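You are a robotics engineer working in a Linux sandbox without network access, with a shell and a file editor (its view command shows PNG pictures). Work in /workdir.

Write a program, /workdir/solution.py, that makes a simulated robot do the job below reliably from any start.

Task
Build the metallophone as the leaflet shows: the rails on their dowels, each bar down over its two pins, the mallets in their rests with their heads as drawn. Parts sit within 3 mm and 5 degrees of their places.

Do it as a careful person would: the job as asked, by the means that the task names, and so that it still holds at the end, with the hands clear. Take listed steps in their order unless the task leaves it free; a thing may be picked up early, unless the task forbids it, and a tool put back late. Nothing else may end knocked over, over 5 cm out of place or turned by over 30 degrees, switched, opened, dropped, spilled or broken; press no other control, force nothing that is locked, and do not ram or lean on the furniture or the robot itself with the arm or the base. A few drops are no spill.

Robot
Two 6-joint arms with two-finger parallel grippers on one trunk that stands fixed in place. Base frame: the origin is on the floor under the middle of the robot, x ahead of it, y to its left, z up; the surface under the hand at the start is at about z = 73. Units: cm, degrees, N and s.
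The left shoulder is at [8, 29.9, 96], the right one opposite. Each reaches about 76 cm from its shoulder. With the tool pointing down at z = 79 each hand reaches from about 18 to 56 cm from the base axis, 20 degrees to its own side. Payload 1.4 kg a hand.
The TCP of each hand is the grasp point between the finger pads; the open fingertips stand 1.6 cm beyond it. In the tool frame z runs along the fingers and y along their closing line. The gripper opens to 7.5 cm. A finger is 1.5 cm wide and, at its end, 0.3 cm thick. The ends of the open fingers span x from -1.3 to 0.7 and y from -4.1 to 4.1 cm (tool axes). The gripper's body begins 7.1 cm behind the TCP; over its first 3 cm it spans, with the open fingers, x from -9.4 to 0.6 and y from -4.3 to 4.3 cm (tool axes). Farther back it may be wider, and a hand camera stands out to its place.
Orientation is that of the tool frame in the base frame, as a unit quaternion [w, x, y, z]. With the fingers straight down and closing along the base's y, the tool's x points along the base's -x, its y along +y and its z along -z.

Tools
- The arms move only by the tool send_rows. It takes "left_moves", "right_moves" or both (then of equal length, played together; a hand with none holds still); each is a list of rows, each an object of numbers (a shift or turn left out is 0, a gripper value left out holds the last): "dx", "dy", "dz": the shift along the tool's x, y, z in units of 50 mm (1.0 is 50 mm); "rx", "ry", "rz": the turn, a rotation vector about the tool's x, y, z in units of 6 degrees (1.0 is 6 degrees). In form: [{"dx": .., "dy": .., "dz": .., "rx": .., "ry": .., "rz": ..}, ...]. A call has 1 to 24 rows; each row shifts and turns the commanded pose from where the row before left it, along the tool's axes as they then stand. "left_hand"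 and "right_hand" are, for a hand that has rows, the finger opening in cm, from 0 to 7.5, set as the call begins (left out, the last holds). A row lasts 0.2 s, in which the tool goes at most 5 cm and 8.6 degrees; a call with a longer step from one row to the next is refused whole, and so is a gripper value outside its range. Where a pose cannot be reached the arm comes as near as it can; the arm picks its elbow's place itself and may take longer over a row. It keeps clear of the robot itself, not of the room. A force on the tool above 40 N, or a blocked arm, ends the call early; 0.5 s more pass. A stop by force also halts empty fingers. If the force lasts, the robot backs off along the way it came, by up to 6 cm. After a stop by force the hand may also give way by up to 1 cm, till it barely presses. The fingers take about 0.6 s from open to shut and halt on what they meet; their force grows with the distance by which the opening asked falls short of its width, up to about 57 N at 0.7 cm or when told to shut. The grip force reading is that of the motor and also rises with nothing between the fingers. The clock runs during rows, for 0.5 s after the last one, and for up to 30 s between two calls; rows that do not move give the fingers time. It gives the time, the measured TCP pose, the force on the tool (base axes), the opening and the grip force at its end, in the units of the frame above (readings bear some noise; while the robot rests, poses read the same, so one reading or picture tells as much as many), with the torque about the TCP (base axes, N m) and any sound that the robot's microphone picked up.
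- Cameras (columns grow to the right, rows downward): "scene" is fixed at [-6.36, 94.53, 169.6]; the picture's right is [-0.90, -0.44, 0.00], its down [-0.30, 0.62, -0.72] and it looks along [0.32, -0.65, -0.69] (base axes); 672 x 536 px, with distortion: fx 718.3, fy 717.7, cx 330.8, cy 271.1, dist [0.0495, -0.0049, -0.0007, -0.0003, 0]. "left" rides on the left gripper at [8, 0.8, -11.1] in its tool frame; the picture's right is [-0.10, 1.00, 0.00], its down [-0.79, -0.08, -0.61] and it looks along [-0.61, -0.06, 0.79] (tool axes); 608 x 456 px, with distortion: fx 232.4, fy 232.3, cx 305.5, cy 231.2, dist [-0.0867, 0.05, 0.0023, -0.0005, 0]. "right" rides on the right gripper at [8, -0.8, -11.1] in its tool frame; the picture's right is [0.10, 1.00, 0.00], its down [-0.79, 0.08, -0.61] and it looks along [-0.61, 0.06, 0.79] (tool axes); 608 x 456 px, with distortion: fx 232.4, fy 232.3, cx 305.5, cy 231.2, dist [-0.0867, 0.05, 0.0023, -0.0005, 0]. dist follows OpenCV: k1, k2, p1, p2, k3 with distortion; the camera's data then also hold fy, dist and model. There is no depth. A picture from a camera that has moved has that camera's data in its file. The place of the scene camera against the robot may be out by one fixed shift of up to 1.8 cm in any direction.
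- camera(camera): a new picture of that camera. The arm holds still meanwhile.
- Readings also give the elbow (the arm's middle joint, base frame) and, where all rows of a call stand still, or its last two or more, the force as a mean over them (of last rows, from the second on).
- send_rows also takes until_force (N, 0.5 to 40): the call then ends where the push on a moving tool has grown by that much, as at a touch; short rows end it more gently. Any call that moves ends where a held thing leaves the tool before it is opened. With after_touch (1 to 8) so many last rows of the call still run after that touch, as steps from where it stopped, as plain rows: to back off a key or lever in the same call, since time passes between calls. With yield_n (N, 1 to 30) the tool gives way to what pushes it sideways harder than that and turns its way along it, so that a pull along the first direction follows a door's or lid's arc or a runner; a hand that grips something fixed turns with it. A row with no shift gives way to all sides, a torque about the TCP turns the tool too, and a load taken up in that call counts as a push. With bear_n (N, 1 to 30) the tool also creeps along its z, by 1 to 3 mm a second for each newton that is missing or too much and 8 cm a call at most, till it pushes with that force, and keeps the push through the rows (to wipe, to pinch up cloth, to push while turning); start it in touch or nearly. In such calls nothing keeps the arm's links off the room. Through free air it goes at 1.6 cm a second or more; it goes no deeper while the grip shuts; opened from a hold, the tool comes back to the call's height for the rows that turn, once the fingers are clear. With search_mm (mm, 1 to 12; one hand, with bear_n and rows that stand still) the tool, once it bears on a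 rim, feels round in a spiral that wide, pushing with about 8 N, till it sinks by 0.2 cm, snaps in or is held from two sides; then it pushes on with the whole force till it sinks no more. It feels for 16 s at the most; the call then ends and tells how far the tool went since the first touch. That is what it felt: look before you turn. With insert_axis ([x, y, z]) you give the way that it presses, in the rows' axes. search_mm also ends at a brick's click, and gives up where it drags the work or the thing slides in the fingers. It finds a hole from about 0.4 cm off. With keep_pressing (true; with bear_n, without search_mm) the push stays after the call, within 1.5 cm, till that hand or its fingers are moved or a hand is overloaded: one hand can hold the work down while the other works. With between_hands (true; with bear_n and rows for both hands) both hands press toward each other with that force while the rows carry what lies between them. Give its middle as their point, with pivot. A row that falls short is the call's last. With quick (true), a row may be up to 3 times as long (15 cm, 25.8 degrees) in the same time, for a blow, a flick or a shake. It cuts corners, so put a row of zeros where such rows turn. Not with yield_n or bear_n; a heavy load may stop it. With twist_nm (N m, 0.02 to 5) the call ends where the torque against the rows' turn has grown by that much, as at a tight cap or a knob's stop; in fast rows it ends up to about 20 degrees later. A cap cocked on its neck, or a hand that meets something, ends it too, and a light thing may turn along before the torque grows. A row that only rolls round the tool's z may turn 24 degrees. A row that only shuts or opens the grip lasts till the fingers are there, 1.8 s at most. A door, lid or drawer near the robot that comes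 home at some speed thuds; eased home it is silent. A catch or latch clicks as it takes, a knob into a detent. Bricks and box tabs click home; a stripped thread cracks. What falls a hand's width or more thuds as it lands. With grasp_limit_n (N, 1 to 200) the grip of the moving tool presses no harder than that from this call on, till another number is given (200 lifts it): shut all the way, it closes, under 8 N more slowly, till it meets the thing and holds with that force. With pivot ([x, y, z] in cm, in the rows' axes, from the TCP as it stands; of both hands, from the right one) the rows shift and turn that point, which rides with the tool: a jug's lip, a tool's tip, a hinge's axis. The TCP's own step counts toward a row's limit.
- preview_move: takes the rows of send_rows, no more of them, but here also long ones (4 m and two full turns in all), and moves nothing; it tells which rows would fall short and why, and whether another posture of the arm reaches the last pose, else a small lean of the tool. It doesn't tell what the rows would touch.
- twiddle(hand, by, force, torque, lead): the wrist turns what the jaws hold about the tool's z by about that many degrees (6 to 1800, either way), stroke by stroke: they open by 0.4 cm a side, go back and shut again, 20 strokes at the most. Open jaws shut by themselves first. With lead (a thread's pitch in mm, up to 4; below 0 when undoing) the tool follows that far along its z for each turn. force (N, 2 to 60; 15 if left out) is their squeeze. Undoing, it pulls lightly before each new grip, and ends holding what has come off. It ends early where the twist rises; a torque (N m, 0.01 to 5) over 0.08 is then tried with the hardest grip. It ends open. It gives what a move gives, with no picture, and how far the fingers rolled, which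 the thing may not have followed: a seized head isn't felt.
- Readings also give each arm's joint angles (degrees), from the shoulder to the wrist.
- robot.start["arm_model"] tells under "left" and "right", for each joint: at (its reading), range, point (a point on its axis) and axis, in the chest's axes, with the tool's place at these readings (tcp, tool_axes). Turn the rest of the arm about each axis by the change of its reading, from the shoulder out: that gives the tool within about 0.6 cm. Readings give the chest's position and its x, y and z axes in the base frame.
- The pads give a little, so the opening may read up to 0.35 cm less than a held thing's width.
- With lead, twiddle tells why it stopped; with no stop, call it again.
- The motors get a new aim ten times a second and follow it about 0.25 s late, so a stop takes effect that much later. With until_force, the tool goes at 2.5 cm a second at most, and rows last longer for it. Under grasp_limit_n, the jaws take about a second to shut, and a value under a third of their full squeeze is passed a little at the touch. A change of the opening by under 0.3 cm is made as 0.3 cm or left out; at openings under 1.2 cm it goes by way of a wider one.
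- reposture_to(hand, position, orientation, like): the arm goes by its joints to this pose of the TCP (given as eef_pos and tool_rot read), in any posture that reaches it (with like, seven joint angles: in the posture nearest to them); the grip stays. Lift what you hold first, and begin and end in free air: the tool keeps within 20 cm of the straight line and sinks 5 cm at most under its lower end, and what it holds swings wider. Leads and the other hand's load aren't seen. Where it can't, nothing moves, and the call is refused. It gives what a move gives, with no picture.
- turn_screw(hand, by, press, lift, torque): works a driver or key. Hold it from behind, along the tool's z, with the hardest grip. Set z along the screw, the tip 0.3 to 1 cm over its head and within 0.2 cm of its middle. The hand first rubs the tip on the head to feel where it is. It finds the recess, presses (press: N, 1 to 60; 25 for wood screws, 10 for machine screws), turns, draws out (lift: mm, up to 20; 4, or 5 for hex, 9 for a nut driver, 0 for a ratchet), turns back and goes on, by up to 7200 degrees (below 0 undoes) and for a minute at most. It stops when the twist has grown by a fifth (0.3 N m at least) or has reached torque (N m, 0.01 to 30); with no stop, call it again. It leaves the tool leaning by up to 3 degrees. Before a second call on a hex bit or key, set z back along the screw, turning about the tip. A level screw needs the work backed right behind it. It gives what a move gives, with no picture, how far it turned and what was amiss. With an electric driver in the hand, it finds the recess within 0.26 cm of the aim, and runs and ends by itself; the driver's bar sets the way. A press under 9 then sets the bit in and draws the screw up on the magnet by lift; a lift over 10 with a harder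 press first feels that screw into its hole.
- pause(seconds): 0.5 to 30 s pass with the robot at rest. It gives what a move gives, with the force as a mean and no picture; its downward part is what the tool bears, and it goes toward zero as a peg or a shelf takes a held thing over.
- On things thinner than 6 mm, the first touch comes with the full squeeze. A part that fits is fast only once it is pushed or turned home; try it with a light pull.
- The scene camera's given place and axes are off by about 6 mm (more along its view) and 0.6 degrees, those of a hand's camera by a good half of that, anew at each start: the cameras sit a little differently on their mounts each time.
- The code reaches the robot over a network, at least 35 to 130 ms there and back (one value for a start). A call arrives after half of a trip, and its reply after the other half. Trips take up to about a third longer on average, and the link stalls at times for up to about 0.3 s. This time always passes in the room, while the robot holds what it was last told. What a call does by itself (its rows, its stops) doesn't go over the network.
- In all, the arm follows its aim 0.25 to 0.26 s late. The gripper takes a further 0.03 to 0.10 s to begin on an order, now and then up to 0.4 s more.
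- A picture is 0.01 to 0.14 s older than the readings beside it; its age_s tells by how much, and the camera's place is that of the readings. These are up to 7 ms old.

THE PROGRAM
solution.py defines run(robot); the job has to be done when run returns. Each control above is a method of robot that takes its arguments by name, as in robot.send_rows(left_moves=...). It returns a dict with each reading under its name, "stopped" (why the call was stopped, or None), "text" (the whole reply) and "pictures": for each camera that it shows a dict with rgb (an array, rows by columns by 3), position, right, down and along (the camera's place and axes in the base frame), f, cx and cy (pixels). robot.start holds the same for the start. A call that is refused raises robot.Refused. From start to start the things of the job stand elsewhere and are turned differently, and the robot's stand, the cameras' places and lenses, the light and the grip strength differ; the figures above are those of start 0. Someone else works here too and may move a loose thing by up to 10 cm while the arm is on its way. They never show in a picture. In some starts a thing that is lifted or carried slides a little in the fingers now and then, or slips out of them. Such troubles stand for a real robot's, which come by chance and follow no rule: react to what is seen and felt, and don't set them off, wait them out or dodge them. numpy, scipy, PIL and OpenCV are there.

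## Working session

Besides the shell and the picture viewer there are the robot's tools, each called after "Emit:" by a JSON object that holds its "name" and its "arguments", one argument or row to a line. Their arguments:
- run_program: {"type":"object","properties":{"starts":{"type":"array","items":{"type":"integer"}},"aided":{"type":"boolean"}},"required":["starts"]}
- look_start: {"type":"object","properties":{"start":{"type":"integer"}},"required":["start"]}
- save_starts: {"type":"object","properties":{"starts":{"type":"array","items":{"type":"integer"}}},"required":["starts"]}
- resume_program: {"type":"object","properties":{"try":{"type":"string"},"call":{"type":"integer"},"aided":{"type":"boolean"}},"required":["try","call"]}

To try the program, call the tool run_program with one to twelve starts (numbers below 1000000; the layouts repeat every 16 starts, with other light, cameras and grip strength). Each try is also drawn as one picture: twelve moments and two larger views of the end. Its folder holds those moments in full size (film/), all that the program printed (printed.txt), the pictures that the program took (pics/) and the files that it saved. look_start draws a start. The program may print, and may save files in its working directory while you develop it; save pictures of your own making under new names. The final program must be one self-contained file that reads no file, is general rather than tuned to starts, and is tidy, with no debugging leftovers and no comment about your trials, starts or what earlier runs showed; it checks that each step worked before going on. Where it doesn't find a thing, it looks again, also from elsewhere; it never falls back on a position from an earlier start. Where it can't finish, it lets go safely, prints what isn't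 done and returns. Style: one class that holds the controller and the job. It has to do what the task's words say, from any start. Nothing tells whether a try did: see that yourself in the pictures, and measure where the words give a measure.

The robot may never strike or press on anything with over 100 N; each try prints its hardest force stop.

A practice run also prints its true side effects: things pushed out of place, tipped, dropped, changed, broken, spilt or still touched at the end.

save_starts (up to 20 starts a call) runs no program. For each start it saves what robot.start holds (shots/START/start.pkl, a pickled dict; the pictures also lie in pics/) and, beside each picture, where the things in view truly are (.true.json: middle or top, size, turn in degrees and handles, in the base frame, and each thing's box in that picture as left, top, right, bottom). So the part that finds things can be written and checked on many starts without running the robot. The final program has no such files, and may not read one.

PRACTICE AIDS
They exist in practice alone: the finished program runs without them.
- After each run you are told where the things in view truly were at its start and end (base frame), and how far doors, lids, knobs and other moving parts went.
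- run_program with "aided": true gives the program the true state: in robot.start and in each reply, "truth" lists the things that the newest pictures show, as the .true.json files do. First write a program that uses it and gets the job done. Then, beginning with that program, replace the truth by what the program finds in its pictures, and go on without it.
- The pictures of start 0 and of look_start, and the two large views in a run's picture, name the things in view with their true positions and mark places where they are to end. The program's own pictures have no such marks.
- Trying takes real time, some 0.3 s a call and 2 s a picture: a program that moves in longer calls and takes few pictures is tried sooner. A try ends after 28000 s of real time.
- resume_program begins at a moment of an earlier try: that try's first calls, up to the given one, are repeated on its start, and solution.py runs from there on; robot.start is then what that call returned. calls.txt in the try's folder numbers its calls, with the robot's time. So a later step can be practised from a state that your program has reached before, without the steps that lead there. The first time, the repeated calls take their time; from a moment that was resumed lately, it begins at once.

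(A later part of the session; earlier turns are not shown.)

Emit:
{"name": "run_program", "arguments": {
  "starts": [34,35,38,40,47,42]
}}

```text
start 34: the program ran to its end; ended at 1081 s after 458 calls; force stops 0; side effects: none; picture: runs/019_start34/film.png
truly, at the start (base frame, cm): pin rail middle [43.7, 4.0, 75.3], turned -90.0 degrees; pin rail middle [38.5, 4.0, 75.3], turned -90.0 degrees; tone bar middle [54.4, -24.5, 75.3], turned 0.0 degrees; tone bar middle [59.8, 32.5, 75.3], turned 0.0 degrees; tone bar middle [65.2, -24.5, 75.3], turned 0.0 degrees; tone bar middle [49.0, 32.5, 75.3], turned 0.0 degrees; tone bar middle [49.0, -24.5, 75.3], turned 0.0 degrees; tone bar middle [65.2, 32.5, 75.3], turned 0.0 degrees; tone bar middle [59.8, -24.5, 75.3], turned 0.0 degrees; tone bar middle [54.4, 32.5, 75.3], turned 0.0 degrees; lesson mallet middle [40.4, 32.0, 75.4], turned 90.0 degrees; lesson mallet middle [40.4, -24.0, 75.4], turned -90.0 degrees; workbench lamp switch middle [30.8, -65.2, 63.3], turned to 7.0 degrees (shut -7.0, open 7.0); yellow choir t-shirt middle [68.0, -50.4, 76.3], its own corners (two of the hem, then the upper outer ends) [[61.4, -50.7, 73.1], [67.1, -50.9, 73.1], [70.8, -60.2, 73.1], [62.3, -42.6, 73.6]], the middle of its top edge [76.2, -51.0, 73.2], 20% lying open
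truly, at the end (base frame, cm): pin rail middle [57.3, 4.1, 78.7], turned -88.0 degrees; pin rail middle [63.7, 4.1, 78.7], turned -93.0 degrees; tone bar middle [60.6, 17.5, 79.1], turned -90.0 degrees; tone bar middle [60.5, 13.7, 79.1], turned -90.0 degrees; tone bar middle [60.6, 9.9, 79.1], turned -90.0 degrees; tone bar middle [60.6, 6.0, 79.1], turned -90.0 degrees; tone bar middle [60.4, 2.2, 79.1], turned -90.0 degrees; tone bar middle [65.0, 32.5, 76.2], turned -177.0 degrees; tone bar middle [59.8, -24.5, 75.3], turned 0.0 degrees; tone bar middle [54.4, 32.5, 75.3], turned 0.0 degrees; lesson mallet middle [40.4, 32.0, 75.4], turned 90.0 degrees; lesson mallet middle [40.4, -24.0, 75.4], turned -90.0 degrees; workbench lamp switch middle [30.8, -65.2, 63.3], turned to 7.0 degrees (shut -7.0, open 7.0)
truly, parts that move: workbench lamp switch turns from -7 (shut) to 7 (open) degrees: 7 at the start, 7 to 7 on the way, 7 at the end
 0.74 -0.3,0.0,-0.0 up 0.17
298  634  found True
298  634 ROUTE blue bar NONE 0s
298  634 FIND blue bar [15.93 32.84  0.87]
316  684   spot blue bar [16.03 32.9   0.84] 90 tilt 3 0.78/0.96 0.68/0.92 0.55 cam 0.76/1407 d0.06/0.1 box 0.74 -0.2,-0.1,-0.0 up 0.10
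316  684  found True
316  684 ROUTE blue bar NONE 0s
316  684 FIND blue bar [16.03 32.9   0.84]
334  734   spot blue bar [16.01 32.73  0.86] 90 tilt 3 0.76/0.96 0.68/0.87 0.54 cam 0.76/1403 d0.08/0.0 box 0.74 -0.2,-0.2,-0.0 up -0.05
334  734  found True
334  734 ROUTE blue bar NONE 0s
334  734 FIND blue bar [16.01 32.73  0.86]
352  784   spot blue bar [16.24 33.66  0.73] 91 tilt 4 0.80/0.96 0.59/0.89 0.50 cam 0.76/1404 d0.06/0.1 box 0.74 -0.2,-0.3,-0.0 up 0.05
352  784  found True
352  784 ROUTE blue bar NONE 0s
352  784 FIND blue bar [16.24 33.66  0.73]
370  834   spot blue bar [16.12 33.48  0.76] 92 tilt 2 0.79/0.95 0.70/0.83 0.52 cam 0.76/1412 d0.09/0.0 box 0.75 -0.2,-0.3,-0.0 up -0.05
370  834  found True
370  834 ROUTE blue bar NONE 0s
370  834 FIND blue bar [16.12 33.48  0.76]
388  884   spot blue bar [16.27 33.53  0.72] 90 tilt 4 0.80/0.98 0.68/0.93 0.53 cam 0.76/1411 d0.03/0.1 box 0.75 -0.2,-0.3,-0.0 up 0.09
388  884  found True
388  884 ROUTE blue bar NONE 0s
388  884 FIND blue bar [16.27 33.53  0.72]
406  933   spot blue bar [15.83 32.65  0.92] -88 tilt 2 0.77/0.88 0.68/0.87 0.50 cam 0.76/1410 d0.05/0.1 box 0.75 -0.1,-0.3,-0.0 up 0.15
406  933  found True
406  933 ROUTE blue bar NONE 0s
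406  933 FIND blue bar [15.83 32.65  0.92]
424  982   spot blue bar [16.04 32.72  0.83] 86 tilt 5 0.62/0.91 0.75/0.00 0.60 cam 0.76/1413 d0.03/0.1 box 0.75 -0.1,-0.3,-0.0 up 0.02
424  982  found True
424  982 ROUTE blue bar NONE 0s
424  982 FIND blue bar [16.04 32.72  0.83]
437 1016   spot blue bar [14.67 28.44  1.79] 89 tilt 1 0.49/0.42 0.77/0.73 0.51 cam 0.71/851 d0.02/0.0 box 0.69 -0.2,-0.5,0.0 up 0.07
437 1016  found True
437 1016 ROUTE blue bar left STOP [-14. -16.   0.] 90 c37 t25/26 l7/24  7s
439 1030   recheck False cam 0.77/354 d0.06/0.1 0.30 [ 0. -0.  0.  0.  0.  0.]
439 1030 FIND blue bar [14.67 28.44  1.79]
457 1075   spot blue bar [16.07 33.19  0.78] -89 tilt 3 0.77/0.93 0.72/0.92 0.52 cam 0.76/1406 d0.03/0.1 box 0.75 -0.1,-0.4,-0.0 up 0.16
457 1075  found True
457 1075  PICK FAILED 7.5
Not done: blue bar, purple bar, pink bar, mallet, mallet.
BRIEF {'ROUTE': 20, 'FIND': 12, 'PICK FAILED': 2, 'CIRCLE': 1, 'STOP': 7, 'TRAVEL FAILED': 1, 'ABANDON': 1, 'NONE': 8}
calls 458 pictures 184 clock 1081.3

start 35: the program ran to its end; ended at 930 s after 461 calls; force stops 0; side effects: none; picture: runs/019_start35/film.png
truly, at the start (base frame, cm): pin rail middle [38.7, 9.0, 75.3], turned -90.0 degrees; pin rail middle [33.5, 9.0, 75.3], turned -90.0 degrees; tone bar middle [49.4, -19.5, 75.3], turned 0.0 degrees; tone bar middle [54.8, 37.5, 75.3], turned 0.0 degrees; tone bar middle [60.2, -19.5, 75.3], turned 0.0 degrees; tone bar middle [44.0, 37.5, 75.3], turned 0.0 degrees; tone bar middle [44.0, -19.5, 75.3], turned 0.0 degrees; tone bar middle [60.2, 37.5, 75.3], turned 0.0 degrees; tone bar middle [54.8, -19.5, 75.3], turned 0.0 degrees; tone bar middle [49.4, 37.5, 75.3], turned 0.0 degrees; lesson mallet middle [35.4, 37.0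, 75.4], turned 90.0 degrees; lesson mallet middle [35.4, -19.0, 75.4], turned -90.0 degrees; metallophone work board middle [46.5, 9.0, 74.4], turned -90.0 degrees; metallophone sound box middle [52.3, 9.0, 76.2], turned -90.0 degrees
truly, at the end (base frame, cm): pin rail middle [58.6, 9.1, 78.7], turned -92.0 degrees; pin rail middle [52.3, 9.1, 78.7], turned -88.0 degrees; tone bar middle [55.4, 22.5, 79.1], turned -90.0 degrees; tone bar middle [55.6, 18.7, 79.1], turned -90.0 degrees; tone bar middle [55.6, 14.9, 79.1], turned -90.0 degrees; tone bar middle [55.6, 11.1, 79.1], turned -90.0 degrees; tone bar middle [55.3, 7.2, 79.1], turned -90.0 degrees; tone bar middle [55.6, 3.4, 79.1], turned -90.0 degrees; tone bar middle [55.6, -0.5, 79.1], turned -90.0 degrees; tone bar middle [55.5, -4.2, 79.1], turned -90.0 degrees; lesson mallet middle [47.3, 9.1, 76.2], turned 91.0 degrees; lesson mallet middle [44.6, 9.1, 76.2], turned -90.0 degrees; workbench lamp switch middle [25.8, -60.2, 63.3], turned to 7.0 degrees (shut -7.0, open 7.0); yellow choir t-shirt middle [63.0, -45.4, 76.3], its own corners (two of the hem, then the upper outer ends) [[56.4, -45.7, 73.1], [62.0, -45.9, 73.1], [65.8, -55.3, 73.1], [57.2, -37.6, 73.6]], the middle of its top edge [71.2, -46.0, 73.2], 20% lying open; metallophone work board middle [46.5, 9.0, 74.4], turned -90.0 degrees
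truly, parts that move: workbench lamp switch turns from -7 (shut) to 7 (open) degrees: 7 at the start, 7 to 7 on the way, 7 at the end
7  0.1 18.2  1.9  0.1 18.6] F1
442  887   watch True w0.55 cam 0.75/734 d0.02/0.0 box 0.75 -0.1,0.8,0.1 0.79 slip 0.04/0.0 off [ 0.7 -1.3 11.9  0.6 -1.3 11.9] F1
444  890   watch True w0.55 cam 0.74/703 d0.03/0.1 box 0.74 -0.0,0.8,0.1 0.80 slip 0.02/0.1 off [-1.2 -0.5  9.5 -1.3 -0.5  9.5] F1
446  893   watch True w0.55 cam 0.74/722 d0.02/0.0 box 0.74 -0.0,0.8,0.1 0.79 slip 0.03/0.0 off [-0.4 -0.5 10.7 -0.2 -0.5 10.6] F1
446  893   lower
448  895   watch True w0.55 cam 0.75/656 d0.02/0.0 box 0.75 -0.0,0.8,0.1 0.82 slip 0.02/0.1 off [0.  0.1 2.4 0.1 0.1 2.5] F2
451  899   confirm mallet True True cam 0.74/784 d0.06/0.1 box 0.74 -0.0,0.8,0.1 0.79 0.79 [0.6 0.9 0.1 0.5 0.9 0.1]
454  910  view cam 0.77/1658 d0.17/0.3 box 0.75 0.0,0.6,0.1
456  913  view cam 0.77/1763 d0.09/0.2 box 0.74 0.1,0.6,0.1
458  917  view cam 0.75/1716 d0.08/0.2 box 0.71 0.1,0.5,0.1
460  921  view cam 0.77/1555 d0.03/0.1 box 0.75 0.2,0.6,0.1
460  921 review red bar True 0.84/51 [-0.3 -0.4 -0. ] | 0.80/42 [-0.6 -0.  -0. ] | 0.80/60 [-0.7  0.   0. ] | 0.82/102 [-0.6 -0.4 -0. ]
460  921 review orange bar True 0.64/90 [ 0.6 -0.2  0. ] | 0.57/24 [-0.2  0.1  0. ] | 0.66/28 [-0.1 -0.1  1.1] | 0.70/82 [ 0.7 -0.2  0. ]
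460  921 review yellow bar True 0.58/80 [0.8 0.3 0. ] | 0.77/33 [0.  0.5 0. ] | 0.72/43 [0.3 0.2 0. ] | 0.71/59 [0.4 0.5 0. ]
460  921 review green bar True 0.85/59 [ 0.5  0.5 -0. ] | 0.73/107 [0.4 0.5 0. ] | 0.67/99 [0.6 0.4 0. ] | 0.70/55 [0.3 0.7 0. ]
460  921 review teal bar True 0.85/51 [-1.3  0.5 -0. ] | 0.80/114 [-1.5  0.6 -0. ] | 0.81/115 [-1.6  0.5 -0. ] | 0.75/58 [-1.5  0.7  0. ]
460  921 review blue bar True 0.82/53 [ 1.1  0.5 -0. ] | 0.76/58 [0.8 0.5 0. ] | 0.85/62 [0.9 0.5 0. ] | 0.79/108 [1.  0.6 0. ]
460  921 review purple bar True 0.84/69 [0.7 0.3 0. ] | 0.64/25 [0.1 0.2 0. ] | 0.70/24 [0.2 0.1 0. ] | 0.74/98 [0.2 0.3 0. ]
460  921 review pink bar True 0.80/71 [ 0.1  0.7 -0.1] | 0.79/29 [-0.1  0.3 -0. ] | 0.83/29 [-0.5  0.2 -0. ] | 0.82/58 [-0.3  0.7  0. ]
460  921 review mallet True 0.85/93 [-0.7  0.9  0.8  0.9 -0.   0. ] | 0.84/91 [-0.6  1.1  1.   1.2  0.   0. ] | 0.82/89 [-0.2  1.1  2.1  1.1  0.   0. ] | 0.84/90 [-0.6  0.9  1.   1.   0.   0. ]
460  921 review mallet True 0.82/90 [0.9 1.2 1.2 1.2 0.1 0.2] | 0.84/92 [0.7 0.8 0.8 0.8 0.1 0.1] | 0.84/93 [0.9 1.  1.  1.  0.2 0.2] | 0.85/53 [0.8 1.  0.8 1.  0.1 0.1]
The metallophone is built.
BRIEF {'ROUTE': 17, 'locate failed': 6, 'FIND': 2, 'PICK FAILED': 3, 'STOP': 5, 'ABANDON': 1}
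calls 461 pictures 172 clock 929.8

start 38: the program ran to its end; ended at 926 s after 445 calls; force stops 0; side effects: none; picture: runs/019_start38/film.png
truly, at the start (base frame, cm): pin rail middle [38.7, -1.0, 75.3], turned -90.0 degrees; pin rail middle [33.5, -1.0, 75.3], turned -90.0 degrees; tone bar middle [49.4, -29.5, 75.3], turned 0.0 degrees; tone bar middle [54.8, 27.5, 75.3], turned 0.0 degrees; tone bar middle [60.2, -29.5, 75.3], turned 0.0 degrees; tone bar middle [44.0, 27.5, 75.3], turned 0.0 degrees; tone bar middle [44.0, -29.5, 75.3], turned 0.0 degrees; tone bar middle [60.2, 27.5, 75.3], turned 0.0 degrees; tone bar middle [54.8, -29.5, 75.3], turned 0.0 degrees; tone bar middle [49.4, 27.5, 75.3], turned 0.0 degrees; lesson mallet middle [35.4, 27.0, 75.4], turned 90.0 degrees; lesson mallet middle [35.4, -29.0, 75.4], turned -90.0 degrees; metallophone work board middle [46.5, -1.0, 74.4], turned -90.0 degrees; metallophone sound box middle [52.3, -1.0, 76.2], turned -90.0 degrees
truly, at the end (base frame, cm): pin rail middle [58.6, -0.9, 78.7], turned -92.0 degrees; pin rail middle [52.3, -1.0, 78.7], turned -88.0 degrees; tone bar middle [55.6, 12.5, 79.1], turned -90.0 degrees; tone bar middle [55.6, 8.7, 79.1], turned -90.0 degrees; tone bar middle [55.6, 4.9, 79.1], turned -90.0 degrees; tone bar middle [55.6, 1.1, 79.1], turned -90.0 degrees; tone bar middle [55.5, -2.8, 79.1], turned -90.0 degrees; tone bar middle [55.6, -6.6, 79.1], turned -90.0 degrees; tone bar middle [55.4, -10.5, 79.1], turned -90.0 degrees; tone bar middle [55.4, -14.3, 79.1], turned -89.0 degrees; lesson mallet middle [47.4, -0.9, 76.2], turned 90.0 degrees; lesson mallet middle [44.5, -1.0, 76.2], turned -90.0 degrees; orange record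 cloth middle [62.8, 51.3, 75.0], its own corners [[61.5, 50.5, 73.1], [55.5, 44.0, 73.6], [69.5, 45.0, 73.1], [67.0, 58.8, 73.1]], 29% lying open
F1
425  878   watch True w0.57 cam 0.72/598 d0.05/0.1 box 0.71 0.2,0.7,0.1 0.78 slip 0.02/0.2 off [-0.3  0.1 10.5 -0.7  0.1  9.9] F1
425  878   lower
427  881   watch True w0.57 cam 0.71/552 d0.05/0.1 box 0.71 0.2,0.7,0.1 0.81 slip 0.02/0.1 off [ 0.   0.5  5.9 -0.6  0.5  5.1] F2
429  883   watch True w0.57 cam 0.71/546 d0.06/0.1 box 0.71 0.2,0.7,0.1 0.80 slip 0.05/0.1 off [-0.5  0.5  4.3 -0.5  0.5  3.9] F3
431  885   watch True w0.57 cam 0.72/528 d0.04/0.1 box 0.71 0.2,0.7,0.1 0.83 slip 0.09/0.5 off [-0.5  0.4  0.8 -0.4  0.4  1.4] F4
434  889   confirm mallet True True cam 0.72/641 d0.06/0.1 box 0.71 0.2,0.7,0.1 0.77 0.76 [-1.1  0.5  0.  -1.3  0.5  0. ]
437  899  view cam 0.74/1613 d0.06/0.1 box 0.72 0.2,0.6,0.1
440  910  view cam 0.77/1807 d0.11/0.2 box 0.74 0.3,0.6,0.1
442  913  view cam 0.77/1803 d0.04/0.1 box 0.74 0.4,0.5,0.1
444  916  view cam 0.77/1636 d0.09/0.1 box 0.75 0.4,0.5,0.1
444  916 review red bar True 0.79/60 [ 0.6 -0.2  0. ] | 0.79/54 [ 0.7 -0.1  0. ] | 0.79/53 [ 0.5 -0.1  0. ] | 0.79/99 [ 0.5 -0.3 -0. ]
444  916 review orange bar True 0.72/112 [0.  0.2 0. ] | 0.65/28 [-0.2  0.3  0. ] | 0.65/27 [0.  0.3 0. ] | 0.69/82 [0.2 0.2 0. ]
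444  916 review yellow bar True 0.68/101 [0.5 0.7 0. ] | 0.67/55 [0.4 0.8 0. ] | 0.67/54 [0.6 0.7 0. ] | 0.73/63 [0.8 0.8 0. ]
444  916 review green bar True 0.74/60 [0.  0.9 0. ] | 0.72/108 [0.3 0.9 0. ] | 0.74/110 [0.6 0.8 0. ] | 0.76/51 [0.5 0.5 1.6]
444  916 review teal bar True 0.77/59 [-0.1  1.   0. ] | 0.82/119 [-0.1  1.2  0. ] | 0.83/122 [-0.1  1.1  0. ] | 0.76/62 [-0.   1.2  0. ]
444  916 review blue bar True 0.79/61 [ 0.5  1.3 -0. ] | 0.82/55 [0.7 1.3 0. ] | 0.81/50 [0.8 1.1 0. ] | 0.84/116 [1.  1.5 0. ]
444  916 review purple bar True 0.77/77 [-0.9  0.5 -0. ] | 0.74/41 [-0.8  0.1 -0. ] | 0.76/42 [-0.9  0.  -0. ] | 0.81/109 [-0.9  0.2  0. ]
444  916 review pink bar True 0.75/73 [-1.1  1.5 -0. ] | 0.84/54 [-0.7  0.8 -0. ] | 0.85/55 [-0.7  0.8 -0. ] | 0.82/57 [-0.7  1.2  0. ]
444  916 review mallet True 0.85/94 [0.6 1.1 0.4 1.1 0.  0. ] | 0.83/88 [1.  1.  1.3 1.  0.  0. ] | 0.83/89 [1.1 1.  1.2 1.  0.  0. ] | 0.84/93 [0.4 1.2 0.7 1.2 0.  0. ]
444  916 review mallet True 0.80/87 [-1.   0.4 -0.5  0.4 -0.  -0. ] | 0.83/86 [-0.5  0.5  0.   0.5  0.   0. ] | 0.83/87 [-0.4  0.4  0.2  0.4  0.   0. ] | 0.83/92 [-0.8  0.4 -0.6  0.4  0.   0. ]
The metallophone is built.
BRIEF {'ROUTE': 18, 'STOP': 8, 'TRAVEL FAILED': 1, 'SEAT FAILED': 1, 'ABANDON': 1, 'FIND': 1, 'PICK FAILED': 1}
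calls 445 pictures 165 clock 926.0

start 40: the program ran to its end; ended at 769 s after 387 calls; force stops 0; side effects: none; picture: runs/019_start40/film.png
truly, at the start (base frame, cm): pin rail middle [38.7, -11.0, 75.3], turned -90.0 degrees; pin rail middle [33.5, -11.0, 75.3], turned -90.0 degrees; tone bar middle [49.4, -39.5, 75.3], turned 0.0 degrees; tone bar middle [54.8, 17.5, 75.3], turned 0.0 degrees; tone bar middle [60.2, -39.5, 75.3], turned 0.0 degrees; tone bar middle [44.0, 17.5, 75.3], turned 0.0 degrees; tone bar middle [44.0, -39.5, 75.3], turned 0.0 degrees; tone bar middle [60.2, 17.5, 75.3], turned 0.0 degrees; tone bar middle [54.8, -39.5, 75.3], turned 0.0 degrees; tone bar middle [49.4, 17.5, 75.3], turned 0.0 degrees; lesson mallet middle [35.4, 17.0, 75.4], turned 90.0 degrees; lesson mallet middle [35.4, -39.0, 75.4], turned -90.0 degrees; metallophone work board middle [46.5, -11.0, 74.4], turned -90.0 degrees; metallophone sound box middle [52.3, -11.0, 76.2], turned -90.0 degrees
truly, at the end (base frame, cm): pin rail middle [58.7, -10.9, 78.7], turned -93.0 degrees; pin rail middle [52.3, -10.9, 78.7], turned -88.0 degrees; tone bar middle [55.6, 2.5, 79.1], turned -90.0 degrees; tone bar middle [55.7, -1.3, 79.1], turned -90.0 degrees; tone bar middle [55.6, -5.1, 79.1], turned -90.0 degrees; tone bar middle [55.5, -8.9, 79.1], turned -90.0 degrees; tone bar middle [55.5, -12.8, 79.1], turned -90.0 degrees; tone bar middle [55.5, -16.6, 79.1], turned -90.0 degrees; tone bar middle [55.5, -20.4, 79.1], turned -90.0 degrees; tone bar middle [55.6, -24.3, 79.1], turned -90.0 degrees; lesson mallet middle [47.4, -11.0, 76.2], turned 90.0 degrees; lesson mallet middle [44.5, -10.9, 76.2], turned -91.0 degrees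; metallophone work board middle [46.5, -11.0, 74.4], turned -90.0 degrees; orange record cloth middle [62.8, 41.3, 75.0], its own corners [[61.5, 40.5, 73.1], [55.5, 34.0, 73.6], [69.5, 35.0, 73.1], [67.0, 48.8, 73.1]], 29% lying open
 732   watch True w0.57 cam 0.72/593 d0.05/0.1 box 0.71 0.2,1.2,0.0 0.82 slip 0.01/0.2 off [-0.4  0.3 10.  -0.7  0.3 10.1] F1
368  732   lower
370  734   watch True w0.57 cam 0.71/527 d0.04/0.1 box 0.71 0.2,1.2,0.0 0.86 slip 0.01/0.1 off [-1.5 -0.2  1.9 -1.8 -0.2  1.4] F1
372  736   watch True w0.57 cam 0.70/512 d0.05/0.1 box 0.70 0.2,1.2,0.0 0.83 slip 0.02/0.1 off [-1.1  0.1  0.7 -1.2  0.1  0.2] F1
374  738   watch True w0.57 cam 0.71/510 d0.04/0.1 box 0.71 0.2,1.2,0.0 0.85 slip 0.02/0.1 off [-0.9  0.1  0.7 -1.   0.1 -0.2] F1
377  741   confirm mallet True True cam 0.72/672 d0.12/0.1 box 0.71 0.2,1.2,0.0 0.80 0.80 [-0.9  0.2 -0.  -0.5  0.2 -0. ]
380  748  view cam 0.75/1603 d0.34/0.5 box 0.74 0.3,1.2,0.0
382  752  view cam 0.76/1792 d0.15/0.2 box 0.73 0.4,1.1,0.0
384  755  view cam 0.76/1764 d0.26/0.3 box 0.73 0.5,1.2,0.0
386  760  view cam 0.77/1685 d0.10/0.2 box 0.76 0.5,1.2,-0.0
386  760 review red bar True 0.79/65 [ 0.1 -0.4 -0. ] | 0.81/34 [-0.  -0.3 -0. ] | 0.80/45 [ 0.3 -0.2  0. ] | 0.76/99 [ 0.5 -0.3 -0. ]
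386  760 review orange bar True 0.77/122 [ 0.  -0.1  0. ] | 0.65/23 [0.9 0.  0. ] | 0.59/26 [-0.  -0.   0.4] | 0.69/72 [1.2 0.1 0. ]
386  760 review yellow bar True 0.62/93 [0.8 0.7 0. ] | 0.74/59 [0.9 0.7 0. ] | 0.67/55 [0.6 0.5 0. ] | 0.74/50 [1.6 0.9 0. ]
386  760 review green bar True 0.83/62 [-0.5  0.9  0.1] | 0.77/116 [-0.4  0.6  0. ] | 0.80/118 [-0.1  0.7  0. ] | 0.84/54 [0.5 1.  0. ]
386  760 review teal bar True 0.80/63 [-0.4  0.9 -0. ] | 0.82/121 [-0.4  0.9  0. ] | 0.82/118 [-0.4  0.8  0. ] | 0.86/59 [0.1 1.  0. ]
386  760 review blue bar True 0.79/66 [-0.1  1.1 -0. ] | 0.71/42 [-0.1  0.8  0. ] | 0.81/47 [0.  0.7 0. ] | 0.84/108 [0.7 1.  0. ]
386  760 review purple bar True 0.80/82 [-0.   1.2 -0. ] | 0.68/31 [-0.1  0.6 -0. ] | 0.75/31 [-0.4  0.5 -0. ] | 0.81/100 [0.4 0.9 0. ]
386  760 review pink bar True 0.82/75 [ 1.1  1.2 -0.2] | 0.81/51 [ 1.1  0.8 -0. ] | 0.83/58 [0.8 0.6 0. ] | 0.86/47 [1.4 1.  0. ]
386  760 review mallet True 0.84/93 [ 0.6 -0.6  0.7 -0.6  0.1  0.1] | 0.84/93 [ 0.7 -0.4  0.9 -0.4  0.1  0.2] | 0.84/90 [ 1.2 -0.   1.5 -0.   0.2  0.3] | 0.84/92 [ 0.4 -0.5  0.5 -0.5  0.1  0.1]
386  760 review mallet True 0.83/67 [-0.5  0.2  0.3  0.2  0.   0. ] | 0.83/89 [-0.5  0.3  0.5  0.3  0.   0. ] | 0.84/90 [-0.2  0.4  1.   0.4  0.   0. ] | 0.81/88 [-0.7  0.4  0.2  0.4  0.   0. ]
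The metallophone is built.
BRIEF {'ROUTE': 15, 'BOX MOVED': 3, 'STOP': 6, 'TRAVEL FAILED': 1, 'ABANDON': 1, 'FIND': 1}
calls 387 pictures 144 clock 769.1

start 47: the program ran to its end; ended at 715 s after 380 calls; force stops 0; side effects: none; picture: runs/019_start47/film.png
truly, at the start (base frame, cm): pin rail middle [23.7, -1.0, 75.3], turned -90.0 degrees; pin rail middle [18.5, -1.0, 75.3], turned -90.0 degrees; tone bar middle [34.4, -29.5, 75.3], turned 0.0 degrees; tone bar middle [39.8, 27.5, 75.3], turned 0.0 degrees; tone bar middle [45.2, -29.5, 75.3], turned 0.0 degrees; tone bar middle [29.0, 27.5, 75.3], turned 0.0 degrees; tone bar middle [29.0, -29.5, 75.3], turned 0.0 degrees; tone bar middle [45.2, 27.5, 75.3], turned 0.0 degrees; tone bar middle [39.8, -29.5, 75.3], turned 0.0 degrees; tone bar middle [34.4, 27.5, 75.3], turned 0.0 degrees; lesson mallet middle [20.4, 27.0, 75.4], turned 90.0 degrees; lesson mallet middle [20.4, -29.0, 75.4], turned -90.0 degrees; metallophone sound box middle [37.3, -1.0, 76.2], turned -90.0 degrees; metallophone work board middle [31.5, -1.0, 74.4], turned -90.0 degrees; metallophone leaflet middle [64.1, -11.0, 86.3], turned -96.0 degrees; orange record cloth middle [47.8, 51.3, 75.0], its own corners [[46.5, 50.5, 73.1], [40.5, 44.1, 73.6], [54.5, 45.0, 73.1], [52.0, 58.8, 73.1]], 29% lying open
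truly, at the end (base frame, cm): pin rail middle [43.6, -0.9, 78.7], turned -92.0 degrees; pin rail middle [37.3, -0.9, 78.7], turned -88.0 degrees; tone bar middle [40.4, 12.5, 79.1], turned -90.0 degrees; tone bar middle [40.5, 8.7, 79.1], turned -90.0 degrees; tone bar middle [40.4, 4.9, 79.1], turned -90.0 degrees; tone bar middle [40.6, 1.1, 79.1], turned -90.0 degrees; tone bar middle [40.5, -2.8, 79.1], turned -90.0 degrees; tone bar middle [40.6, -6.6, 79.1], turned -90.0 degrees; tone bar middle [40.5, -10.6, 79.1], turned -90.0 degrees; tone bar middle [40.5, -14.3, 79.1], turned -90.0 degrees; lesson mallet middle [32.4, -0.9, 76.2], turned 91.0 degrees; lesson mallet middle [29.5, -0.9, 76.2], turned -90.0 degrees; orange record cloth middle [47.8, 51.3, 75.0], its own corners [[46.5, 50.5, 73.1], [40.5, 44.1, 73.6], [54.5, 45.0, 73.1], [52.0, 58.8, 73.1]], 29% lying open; yellow choir t-shirt middle [48.0, -55.4, 76.3], its own corners (two of the hem, then the upper outer ends) [[41.4, -55.7, 73.1], [47.1, -55.9, 73.1], [50.8, -65.2, 73.1], [42.3, -47.6, 73.6]], the middle of its top edge [56.2, -56.0, 73.2], 20% lying open
697 d0.13/0.3 box 0.73 -0.3,0.2,0.1 0.81 slip 0.16/1.0 off [ 2.8 -1.9 28.9  1.2 -2.  28.4] F1
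360  666   watch True w0.56 cam 0.72/604 d0.02/0.1 box 0.72 -0.3,0.2,0.1 0.79 slip 0.01/0.2 off [ 1.2 -1.  15.5  1.1 -1.  15.3] F2
362  669   watch True w0.56 cam 0.71/555 d0.02/0.1 box 0.71 -0.3,0.2,0.1 0.80 slip 0.03/0.2 off [-0.5 -0.6  9.7 -0.5 -0.6  9.4] F1
362  669   lower
364  672   watch True w0.56 cam 0.71/523 d0.04/0.1 box 0.71 -0.2,0.2,0.1 0.78 slip 0.02/0.1 off [-0.1 -0.   5.3 -0.2 -0.   4.7] F2
366  674   watch True w0.56 cam 0.70/504 d0.02/0.0 box 0.70 -0.2,0.2,0.1 0.81 slip 0.10/0.5 off [ 0.1 -0.1  1.1  0.1 -0.1  1.6] F2
369  678   confirm mallet True True cam 0.73/675 d0.03/0.1 box 0.73 -0.2,0.2,0.1 0.78 0.78 [ 0.2  0.5  0.1 -1.2  0.5 -0.7]
372  688  view cam 0.75/1584 d0.07/0.1 box 0.72 -0.2,0.2,0.1
375  698  view cam 0.79/1894 d0.07/0.1 box 0.76 -0.2,0.2,0.1
377  702  view cam 0.75/1770 d0.10/0.1 box 0.72 -0.1,0.2,0.1
379  707  view cam 0.78/1679 d0.09/0.3 box 0.76 -0.1,0.2,0.0
379  707 review red bar True 0.84/45 [-0.9 -0.  -0. ] | 0.81/33 [-0.3  0.  -0. ] | 0.82/41 [-1.2  0.2 -0. ] | 0.78/101 [-0.8 -0.1 -0. ]
379  707 review orange bar True 0.63/21 [0.1 0.3 0. ] | 0.60/30 [-0.2  0.4  0. ] | 0.63/48 [0.5 0.5 0. ]
379  707 review yellow bar True 0.68/49 [-0.3  0.7  0. ] | 0.70/59 [-1.2  0.7  0. ] | 0.67/48 [-0.4  0.7  0. ]
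379  707 review green bar True 0.85/60 [0.4 0.6 0. ] | 0.82/114 [0.6 0.7 0. ] | 0.80/120 [0.2 0.6 0. ] | 0.86/55 [0.6 0.9 0. ]
379  707 review teal bar True 0.86/54 [-0.5  0.6 -0. ] | 0.83/112 [-0.3  0.8  0. ] | 0.85/122 [-0.7  0.7 -0. ] | 0.86/58 [-0.2  0.8  0. ]
379  707 review blue bar True 0.86/56 [ 0.6  0.4 -0. ] | 0.86/30 [0.9 0.4 0. ] | 0.80/49 [-0.2  0.6  0. ] | 0.86/110 [0.8 0.6 0. ]
379  707 review purple bar True 0.86/58 [-0.4 -0.5  0. ] | 0.71/25 [ 0.1 -0.4  0. ] | 0.82/36 [-1.1 -0.5 -0. ] | 0.85/102 [ 0.1 -0.5  0. ]
379  707 review pink bar True 0.80/79 [-0.3  0.7 -0. ] | 0.83/48 [ 0.   0.6 -0. ] | 0.83/54 [-0.5  0.3  0. ] | 0.84/42 [ 0.1  0.7 -0. ]
379  707 review mallet True 0.83/92 [0.2 0.5 0.7 0.5 0.1 0.4] | 0.84/93 [0.1 0.6 0.8 0.6 0.  0.4] | 0.82/88 [0.5 0.6 1.2 0.6 0.3 0.7] | 0.81/89 [-0.   0.1  0.8  0.2 -0.   0.5]
379  707 review mallet True 0.78/86 [ 0.5  0.8 -0.1  0.8  0.3 -0.1] | 0.80/88 [ 0.5  0.8 -0.   0.8  0.3 -0. ] | 0.83/86 [0.6 0.5 0.1 0.5 0.3 0.1] | 0.79/87 [0.9 0.7 0.4 0.7 0.5 0.2]
The metallophone is built.
BRIEF {'ROUTE': 13, 'STOP': 2, 'FIND': 1, 'CIRCLE': 1}
calls 380 pictures 146 clock 715.1

start 42: the program ran to its end; ended at 726 s after 401 calls; force stops 0; side effects: none; picture: runs/019_start42/film.png
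truly, at the start (base frame, cm): pin rail middle [28.7, 4.0, 75.3], turned -90.0 degrees; pin rail middle [23.5, 4.0, 75.3], turned -90.0 degrees; tone bar middle [39.4, -24.5, 75.3], turned 0.0 degrees; tone bar middle [44.8, 32.5, 75.3], turned 0.0 degrees; tone bar middle [50.2, -24.5, 75.3], turned 0.0 degrees; tone bar middle [34.0, 32.5, 75.3], turned 0.0 degrees; tone bar middle [34.0, -24.5, 75.3], turned 0.0 degrees; tone bar middle [50.2, 32.5, 75.3], turned 0.0 degrees; tone bar middle [44.8, -24.5, 75.3], turned 0.0 degrees; tone bar middle [39.4, 32.5, 75.3], turned 0.0 degrees; lesson mallet middle [25.4, 32.0, 75.4], turned 90.0 degrees; lesson mallet middle [25.4, -24.0, 75.4], turned -90.0 degrees; metallophone work board middle [36.5, 4.0, 74.4], turned -90.0 degrees; metallophone sound box middle [42.3, 4.0, 76.2], turned -90.0 degrees; metallophone leaflet middle [67.7, 13.2, 86.3], turned -83.0 degrees; orange record cloth middle [52.8, 56.3, 75.0], its own corners [[51.5, 55.5, 73.1], [45.5, 49.1, 73.6], [59.5, 50.0, 73.1], [57.0, 63.8, 73.1]], 29% lying open
truly, at the end (base frame, cm): pin rail middle [42.3, 4.1, 78.7], turned -88.0 degrees; pin rail middle [48.7, 4.1, 78.7], turned -92.0 degrees; tone bar middle [45.5, 17.5, 79.1], turned -90.0 degrees; tone bar middle [45.5, 13.7, 79.1], turned -90.0 degrees; tone bar middle [45.6, 9.9, 79.1], turned -90.0 degrees; tone bar middle [45.6, 6.0, 79.1], turned -90.0 degrees; tone bar middle [45.6, 2.2, 79.1], turned -90.0 degrees; tone bar middle [45.6, -1.7, 79.1], turned -90.0 degrees; tone bar middle [45.5, -5.5, 79.1], turned -90.0 degrees; tone bar middle [45.5, -9.3, 79.1], turned -90.0 degrees; lesson mallet middle [37.3, 4.1, 76.2], turned 90.0 degrees; lesson mallet middle [34.5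, 4.1, 76.2], turned -90.0 degrees; yellow choir t-shirt middle [53.0, -50.4, 76.3], its own corners (two of the hem, then the upper outer ends) [[46.4, -50.7, 73.1], [52.1, -50.9, 73.1], [55.8, -60.2, 73.1], [47.3, -42.6, 73.6]], the middle of its top edge [61.2, -51.0, 73.2], 20% lying open; orange record cloth middle [52.8, 56.3, 75.0], its own corners [[51.5, 55.5, 73.1], [45.5, 49.1, 73.6], [59.5, 50.0, 73.1], [57.0, 63.8, 73.1]], 29% lying open; metallophone work board middle [36.5, 4.0, 74.4], turned -90.0 degrees
 0.1  9.7 -1.2  0.1  9.7] F1
381  679   watch True w0.57 cam 0.74/586 d0.03/0.0 box 0.74 -0.2,0.7,0.1 0.85 slip 0.03/0.1 off [-0.  -0.2  9.7  0.1 -0.2  9.5] F2
381  679   lower
383  681   watch True w0.57 cam 0.73/565 d0.03/0.1 box 0.73 -0.2,0.7,0.1 0.80 slip 0.03/0.1 off [-0.1  0.7  5.9  0.2  0.7  5.8] F2
385  683   watch True w0.57 cam 0.72/556 d0.04/0.1 box 0.72 -0.2,0.7,0.1 0.83 slip 0.05/0.3 off [ 0.   0.7  3.6 -0.1  0.7  4.2] F2
387  685   watch True w0.57 cam 0.73/555 d0.03/0.0 box 0.72 -0.2,0.7,0.1 0.84 slip 0.07/0.4 off [ 0.1  0.6  1.3 -0.1  0.6  2.6] F3
390  689   confirm mallet True True cam 0.74/644 d0.08/0.1 box 0.74 -0.2,0.7,0.1 0.78 0.79 [ 0.   1.1  0.  -0.9  1.1  0. ]
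393  699  view cam 0.75/1644 d0.07/0.3 box 0.73 -0.1,0.6,0.1
395  703  view cam 0.79/1899 d0.14/0.1 box 0.76 -0.1,0.6,0.1
397  707  view cam 0.75/1772 d0.12/0.2 box 0.71 -0.0,0.5,0.1
400  717  view cam 0.79/1738 d0.11/0.1 box 0.77 0.0,0.6,0.1
400  717 review red bar True 0.85/53 [-0.3  0.  -0. ] | 0.81/56 [-0.4  0.1 -0. ] | 0.83/67 [-1.1  0.2 -0. ] | 0.82/106 [-0.6 -0.  -0. ]
400  717 review orange bar True 0.57/24 [-0.1  0.5  0. ] | 0.69/35 [-1.1  0.3  0. ] | 0.68/71 [-0.1  0.4  0. ]
400  717 review yellow bar True 0.63/21 [0.5 0.7 0. ] | 0.62/35 [-0.4  0.8  0. ] | 0.67/47 [0.5 0.8 0. ]
400  717 review green bar True 0.83/59 [0.3 0.1 0. ] | 0.83/114 [0.3 0.3 0. ] | 0.74/112 [-0.   0.1  0. ] | 0.82/49 [0.5 0.3 0. ]
400  717 review teal bar True 0.86/56 [ 0.6  0.9 -0. ] | 0.82/110 [0.8 1.2 0. ] | 0.82/118 [0.4 1.  0. ] | 0.84/57 [0.7 1.2 0. ]
400  717 review blue bar True 0.85/54 [ 1.   0.3 -0. ] | 0.85/56 [1.  0.4 0. ] | 0.84/62 [0.7 0.3 0. ] | 0.85/108 [1.  0.6 0. ]
400  717 review purple bar True 0.84/64 [-0.3 -0.1  0. ] | 0.77/20 [-0.  -0.1 -0. ] | 0.74/35 [-0.6 -0.4  0. ] | 0.83/104 [-0.3  0.1  0. ]
400  717 review pink bar True 0.77/80 [-0.1  1.2 -0. ] | 0.83/27 [-0.   0.8 -0. ] | 0.85/33 [-0.3  0.4 -0. ] | 0.85/46 [ 0.4  1.1 -0. ]
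400  717 review mallet True 0.82/91 [-0.2  0.9  0.3  0.9 -0.  -0. ] | 0.83/92 [-0.2  1.1  0.5  1.1  0.   0. ] | 0.83/88 [0.3 0.9 1.4 0.9 0.  0. ] | 0.84/93 [-0.3  1.   0.5  1.   0.   0. ]
400  717 review mallet True 0.81/89 [ 0.3  1.  -1.1  1.  -0.  -0. ] | 0.82/90 [ 0.3  1.1 -0.4  1.1  0.   0. ] | 0.82/85 [ 0.6  0.9 -0.1  0.9  0.   0. ] | 0.83/92 [ 0.4  1.3 -0.5  1.3  0.   0. ]
The metallophone is built.
BRIEF {'ROUTE': 15, 'STOP': 2, 'LOWER FAILED': 1, 'CIRCLE': 1, 'FIND': 2, 'PICK FAILED': 2, 'ABANDON': 1}
calls 401 pictures 154 clock 726.3
```

```bash
cd /workdir && for n in 34 35 38 40 47 42; do echo "== $n"; grep -E -B3 -A4 "ABANDON" runs/019_start$n/printed.txt | cut -c1-175; done
```

```text
== 34
278  583  route blue bar left STOP [-14. -16.   0.] 90 c18 t22/23 l7/22  1s
   !! 279 stopped in row 5 (left hand): the held thing left the tool; the commanded pose is now the measured one clock: 586.9 left_eef_pos: [65.1, 31.94, 82.64] left_tool_rot:
279  587   TRAVEL FAILED [-14.34 -15.8    4.7 ]
279  587 ABANDON 0.0
281  591 FIND blue bar [13.08 28.28  8.14]
298  634   spot blue bar [15.93 32.84  0.87] -89 tilt 3 0.74/0.93 0.69/0.88 0.52 cam 0.76/1405 d0.06/0.1 box 0.74 -0.3,0.0,-0.0 up 0.17
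298  634  found True
298  634 ROUTE blue bar NONE 0s
--
457 1075  found True
457 1075  PICK FAILED 7.5
Not done: blue bar, purple bar, pink bar, mallet, mallet.
BRIEF {'ROUTE': 20, 'FIND': 12, 'PICK FAILED': 2, 'CIRCLE': 1, 'STOP': 7, 'TRAVEL FAILED': 1, 'ABANDON': 1, 'NONE': 8}
calls 458 pictures 184 clock 1081.3
== 35
   !! 210 stopped in row 8 (right hand): the held thing left the tool; the commanded pose is now the measured one clock: 469.4 left_eef_pos: [26.18, 39.27, 98.27] left_tool_ro
210  469   watch False w0.00 cam 0.73/338 d0.04/0.3 0.78 0.71 slip 0.00/0.0  F1
210  469  PICK FAILED 0.0
210  469 ABANDON 0.0
212  473 FIND yellow bar [ 13.27 -28.45   3.03]
215  479   spot yellow bar [ 13.39 -28.59   1.2 ] 90 tilt 0 0.51/0.64 0.48/0.63 0.77 cam 0.72/500 d0.10/0.2 box 0.74 0.5,0.3,0.1 up 0.39
215  479  found True
215  479 ROUTE yellow bar right STOP [-14. -12.   0.] -90 c12 t8/8 l8/37  7s
--
460  921 review mallet True 0.85/93 [-0.7  0.9  0.8  0.9 -0.   0. ] | 0.84/91 [-0.6  1.1  1.   1.2  0.   0. ] | 0.82/89 [-0.2  1.1  2.1  1.1  0.   0. ] | 0.84/90 [-0.6  0.9  1
460  921 review mallet True 0.82/90 [0.9 1.2 1.2 1.2 0.1 0.2] | 0.84/92 [0.7 0.8 0.8 0.8 0.1 0.1] | 0.84/93 [0.9 1.  1.  1.  0.2 0.2] | 0.85/53 [0.8 1.  0.8 1.  0.1 0.1]
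The metallophone is built.
BRIEF {'ROUTE': 17, 'locate failed': 6, 'FIND': 2, 'PICK FAILED': 3, 'STOP': 5, 'ABANDON': 1}
calls 461 pictures 172 clock 929.8
== 38
   !! 193 stopped in row 6 (left hand): the held thing left the tool; the commanded pose is now the measured one clock: 400.0 left_eef_pos: [43.93, 26.41, 82.93] left_tool_rot
193  400   TRAVEL FAILED [8.46 2.07 9.73]
193  400  SEAT FAILED
193  400 ABANDON 0.0
195  403 FIND green bar [-2.43 27.68  7.86]
197  408   spot green bar [-2.79 28.64  1.2 ] 90 tilt 0 0.57/0.49 0.47/0.43 0.83 cam 0.72/1096 d0.05/0.1 box 0.72 0.8,0.3,0.2 up 0.62
197  408  found True
197  408 ROUTE green bar left final c2 t30/30 l15/14  0s
--
444  916 review mallet True 0.85/94 [0.6 1.1 0.4 1.1 0.  0. ] | 0.83/88 [1.  1.  1.3 1.  0.  0. ] | 0.83/89 [1.1 1.  1.2 1.  0.  0. ] | 0.84/93 [0.4 1.2 0.7 1.2 0.  0. ]
444  916 review mallet True 0.80/87 [-1.   0.4 -0.5  0.4 -0.  -0. ] | 0.83/86 [-0.5  0.5  0.   0.5  0.   0. ] | 0.83/87 [-0.4  0.4  0.2  0.4  0.   0. ] | 0.83/92 [-0.8  0.4 -0
The metallophone is built.
BRIEF {'ROUTE': 18, 'STOP': 8, 'TRAVEL FAILED': 1, 'SEAT FAILED': 1, 'ABANDON': 1, 'FIND': 1, 'PICK FAILED': 1}
calls 445 pictures 165 clock 926.0
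== 40
204  394  route blue bar left STOP [-14.  -8.   0.] 90 c13 t25/26 l5/21  1s
   !! 205 stopped in row 6 (left hand): the held thing left the tool; the commanded pose is now the measured one clock: 397.8 left_eef_pos: [58.77, 17.22, 82.91] left_tool_rot
205  398   TRAVEL FAILED [-14.04  -7.42   4.38]
205  398 ABANDON 0.0
207  401 FIND blue bar [12.45 27.64  8.23]
209  406   spot blue bar [13.2  28.76  1.2 ] 90 tilt 0 0.42/0.44 0.29/0.34 0.77 cam 0.65/712 d0.34/0.4 box 0.68 0.7,3.7,0.2 up 0.58
209  406  found True
209  406 ROUTE blue bar left STOP [-14.  -8.   0.] 90 c13 t26/26 l10/21  15s
--
386  760 review mallet True 0.84/93 [ 0.6 -0.6  0.7 -0.6  0.1  0.1] | 0.84/93 [ 0.7 -0.4  0.9 -0.4  0.1  0.2] | 0.84/90 [ 1.2 -0.   1.5 -0.   0.2  0.3] | 0.84/92 [ 0.4 -0.5  0
386  760 review mallet True 0.83/67 [-0.5  0.2  0.3  0.2  0.   0. ] | 0.83/89 [-0.5  0.3  0.5  0.3  0.   0. ] | 0.84/90 [-0.2  0.4  1.   0.4  0.   0. ] | 0.81/88 [-0.7  0.4  0
The metallophone is built.
BRIEF {'ROUTE': 15, 'BOX MOVED': 3, 'STOP': 6, 'TRAVEL FAILED': 1, 'ABANDON': 1, 'FIND': 1}
calls 387 pictures 144 clock 769.1
== 47
== 42
   !! 163 stopped in row 7 (right hand): the held thing left the tool; the commanded pose is now the measured one clock: 299.1 left_eef_pos: [25.91, 39.39, 98.04] left_tool_ro
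163  299   watch False w0.00 cam 0.77/733 d0.16/0.2 0.83 0.83 slip 0.00/0.0  F1
163  299  PICK FAILED 0.0
163  299 ABANDON 0.0
165  302 FIND yellow bar [ 13.39 -28.3    3.46]
168  308   spot yellow bar [ 13.3  -28.47   1.2 ] 90 tilt 0 0.52/0.44 0.48/0.61 0.82 cam 0.78/537 d0.05/0.1 box 0.77 -0.6,1.1,0.1 up 0.42
168  308  found True
168  308 ROUTE yellow bar right final c1 t26/26 l27/15  0s
--
400  717 review mallet True 0.82/91 [-0.2  0.9  0.3  0.9 -0.  -0. ] | 0.83/92 [-0.2  1.1  0.5  1.1  0.   0. ] | 0.83/88 [0.3 0.9 1.4 0.9 0.  0. ] | 0.84/93 [-0.3  1.   0.5  1.
400  717 review mallet True 0.81/89 [ 0.3  1.  -1.1  1.  -0.  -0. ] | 0.82/90 [ 0.3  1.1 -0.4  1.1  0.   0. ] | 0.82/85 [ 0.6  0.9 -0.1  0.9  0.   0. ] | 0.83/92 [ 0.4  1.3 -0
The metallophone is built.
BRIEF {'ROUTE': 15, 'STOP': 2, 'LOWER FAILED': 1, 'CIRCLE': 1, 'FIND': 2, 'PICK FAILED': 2, 'ABANDON': 1}
calls 401 pictures 154 clock 726.3
```

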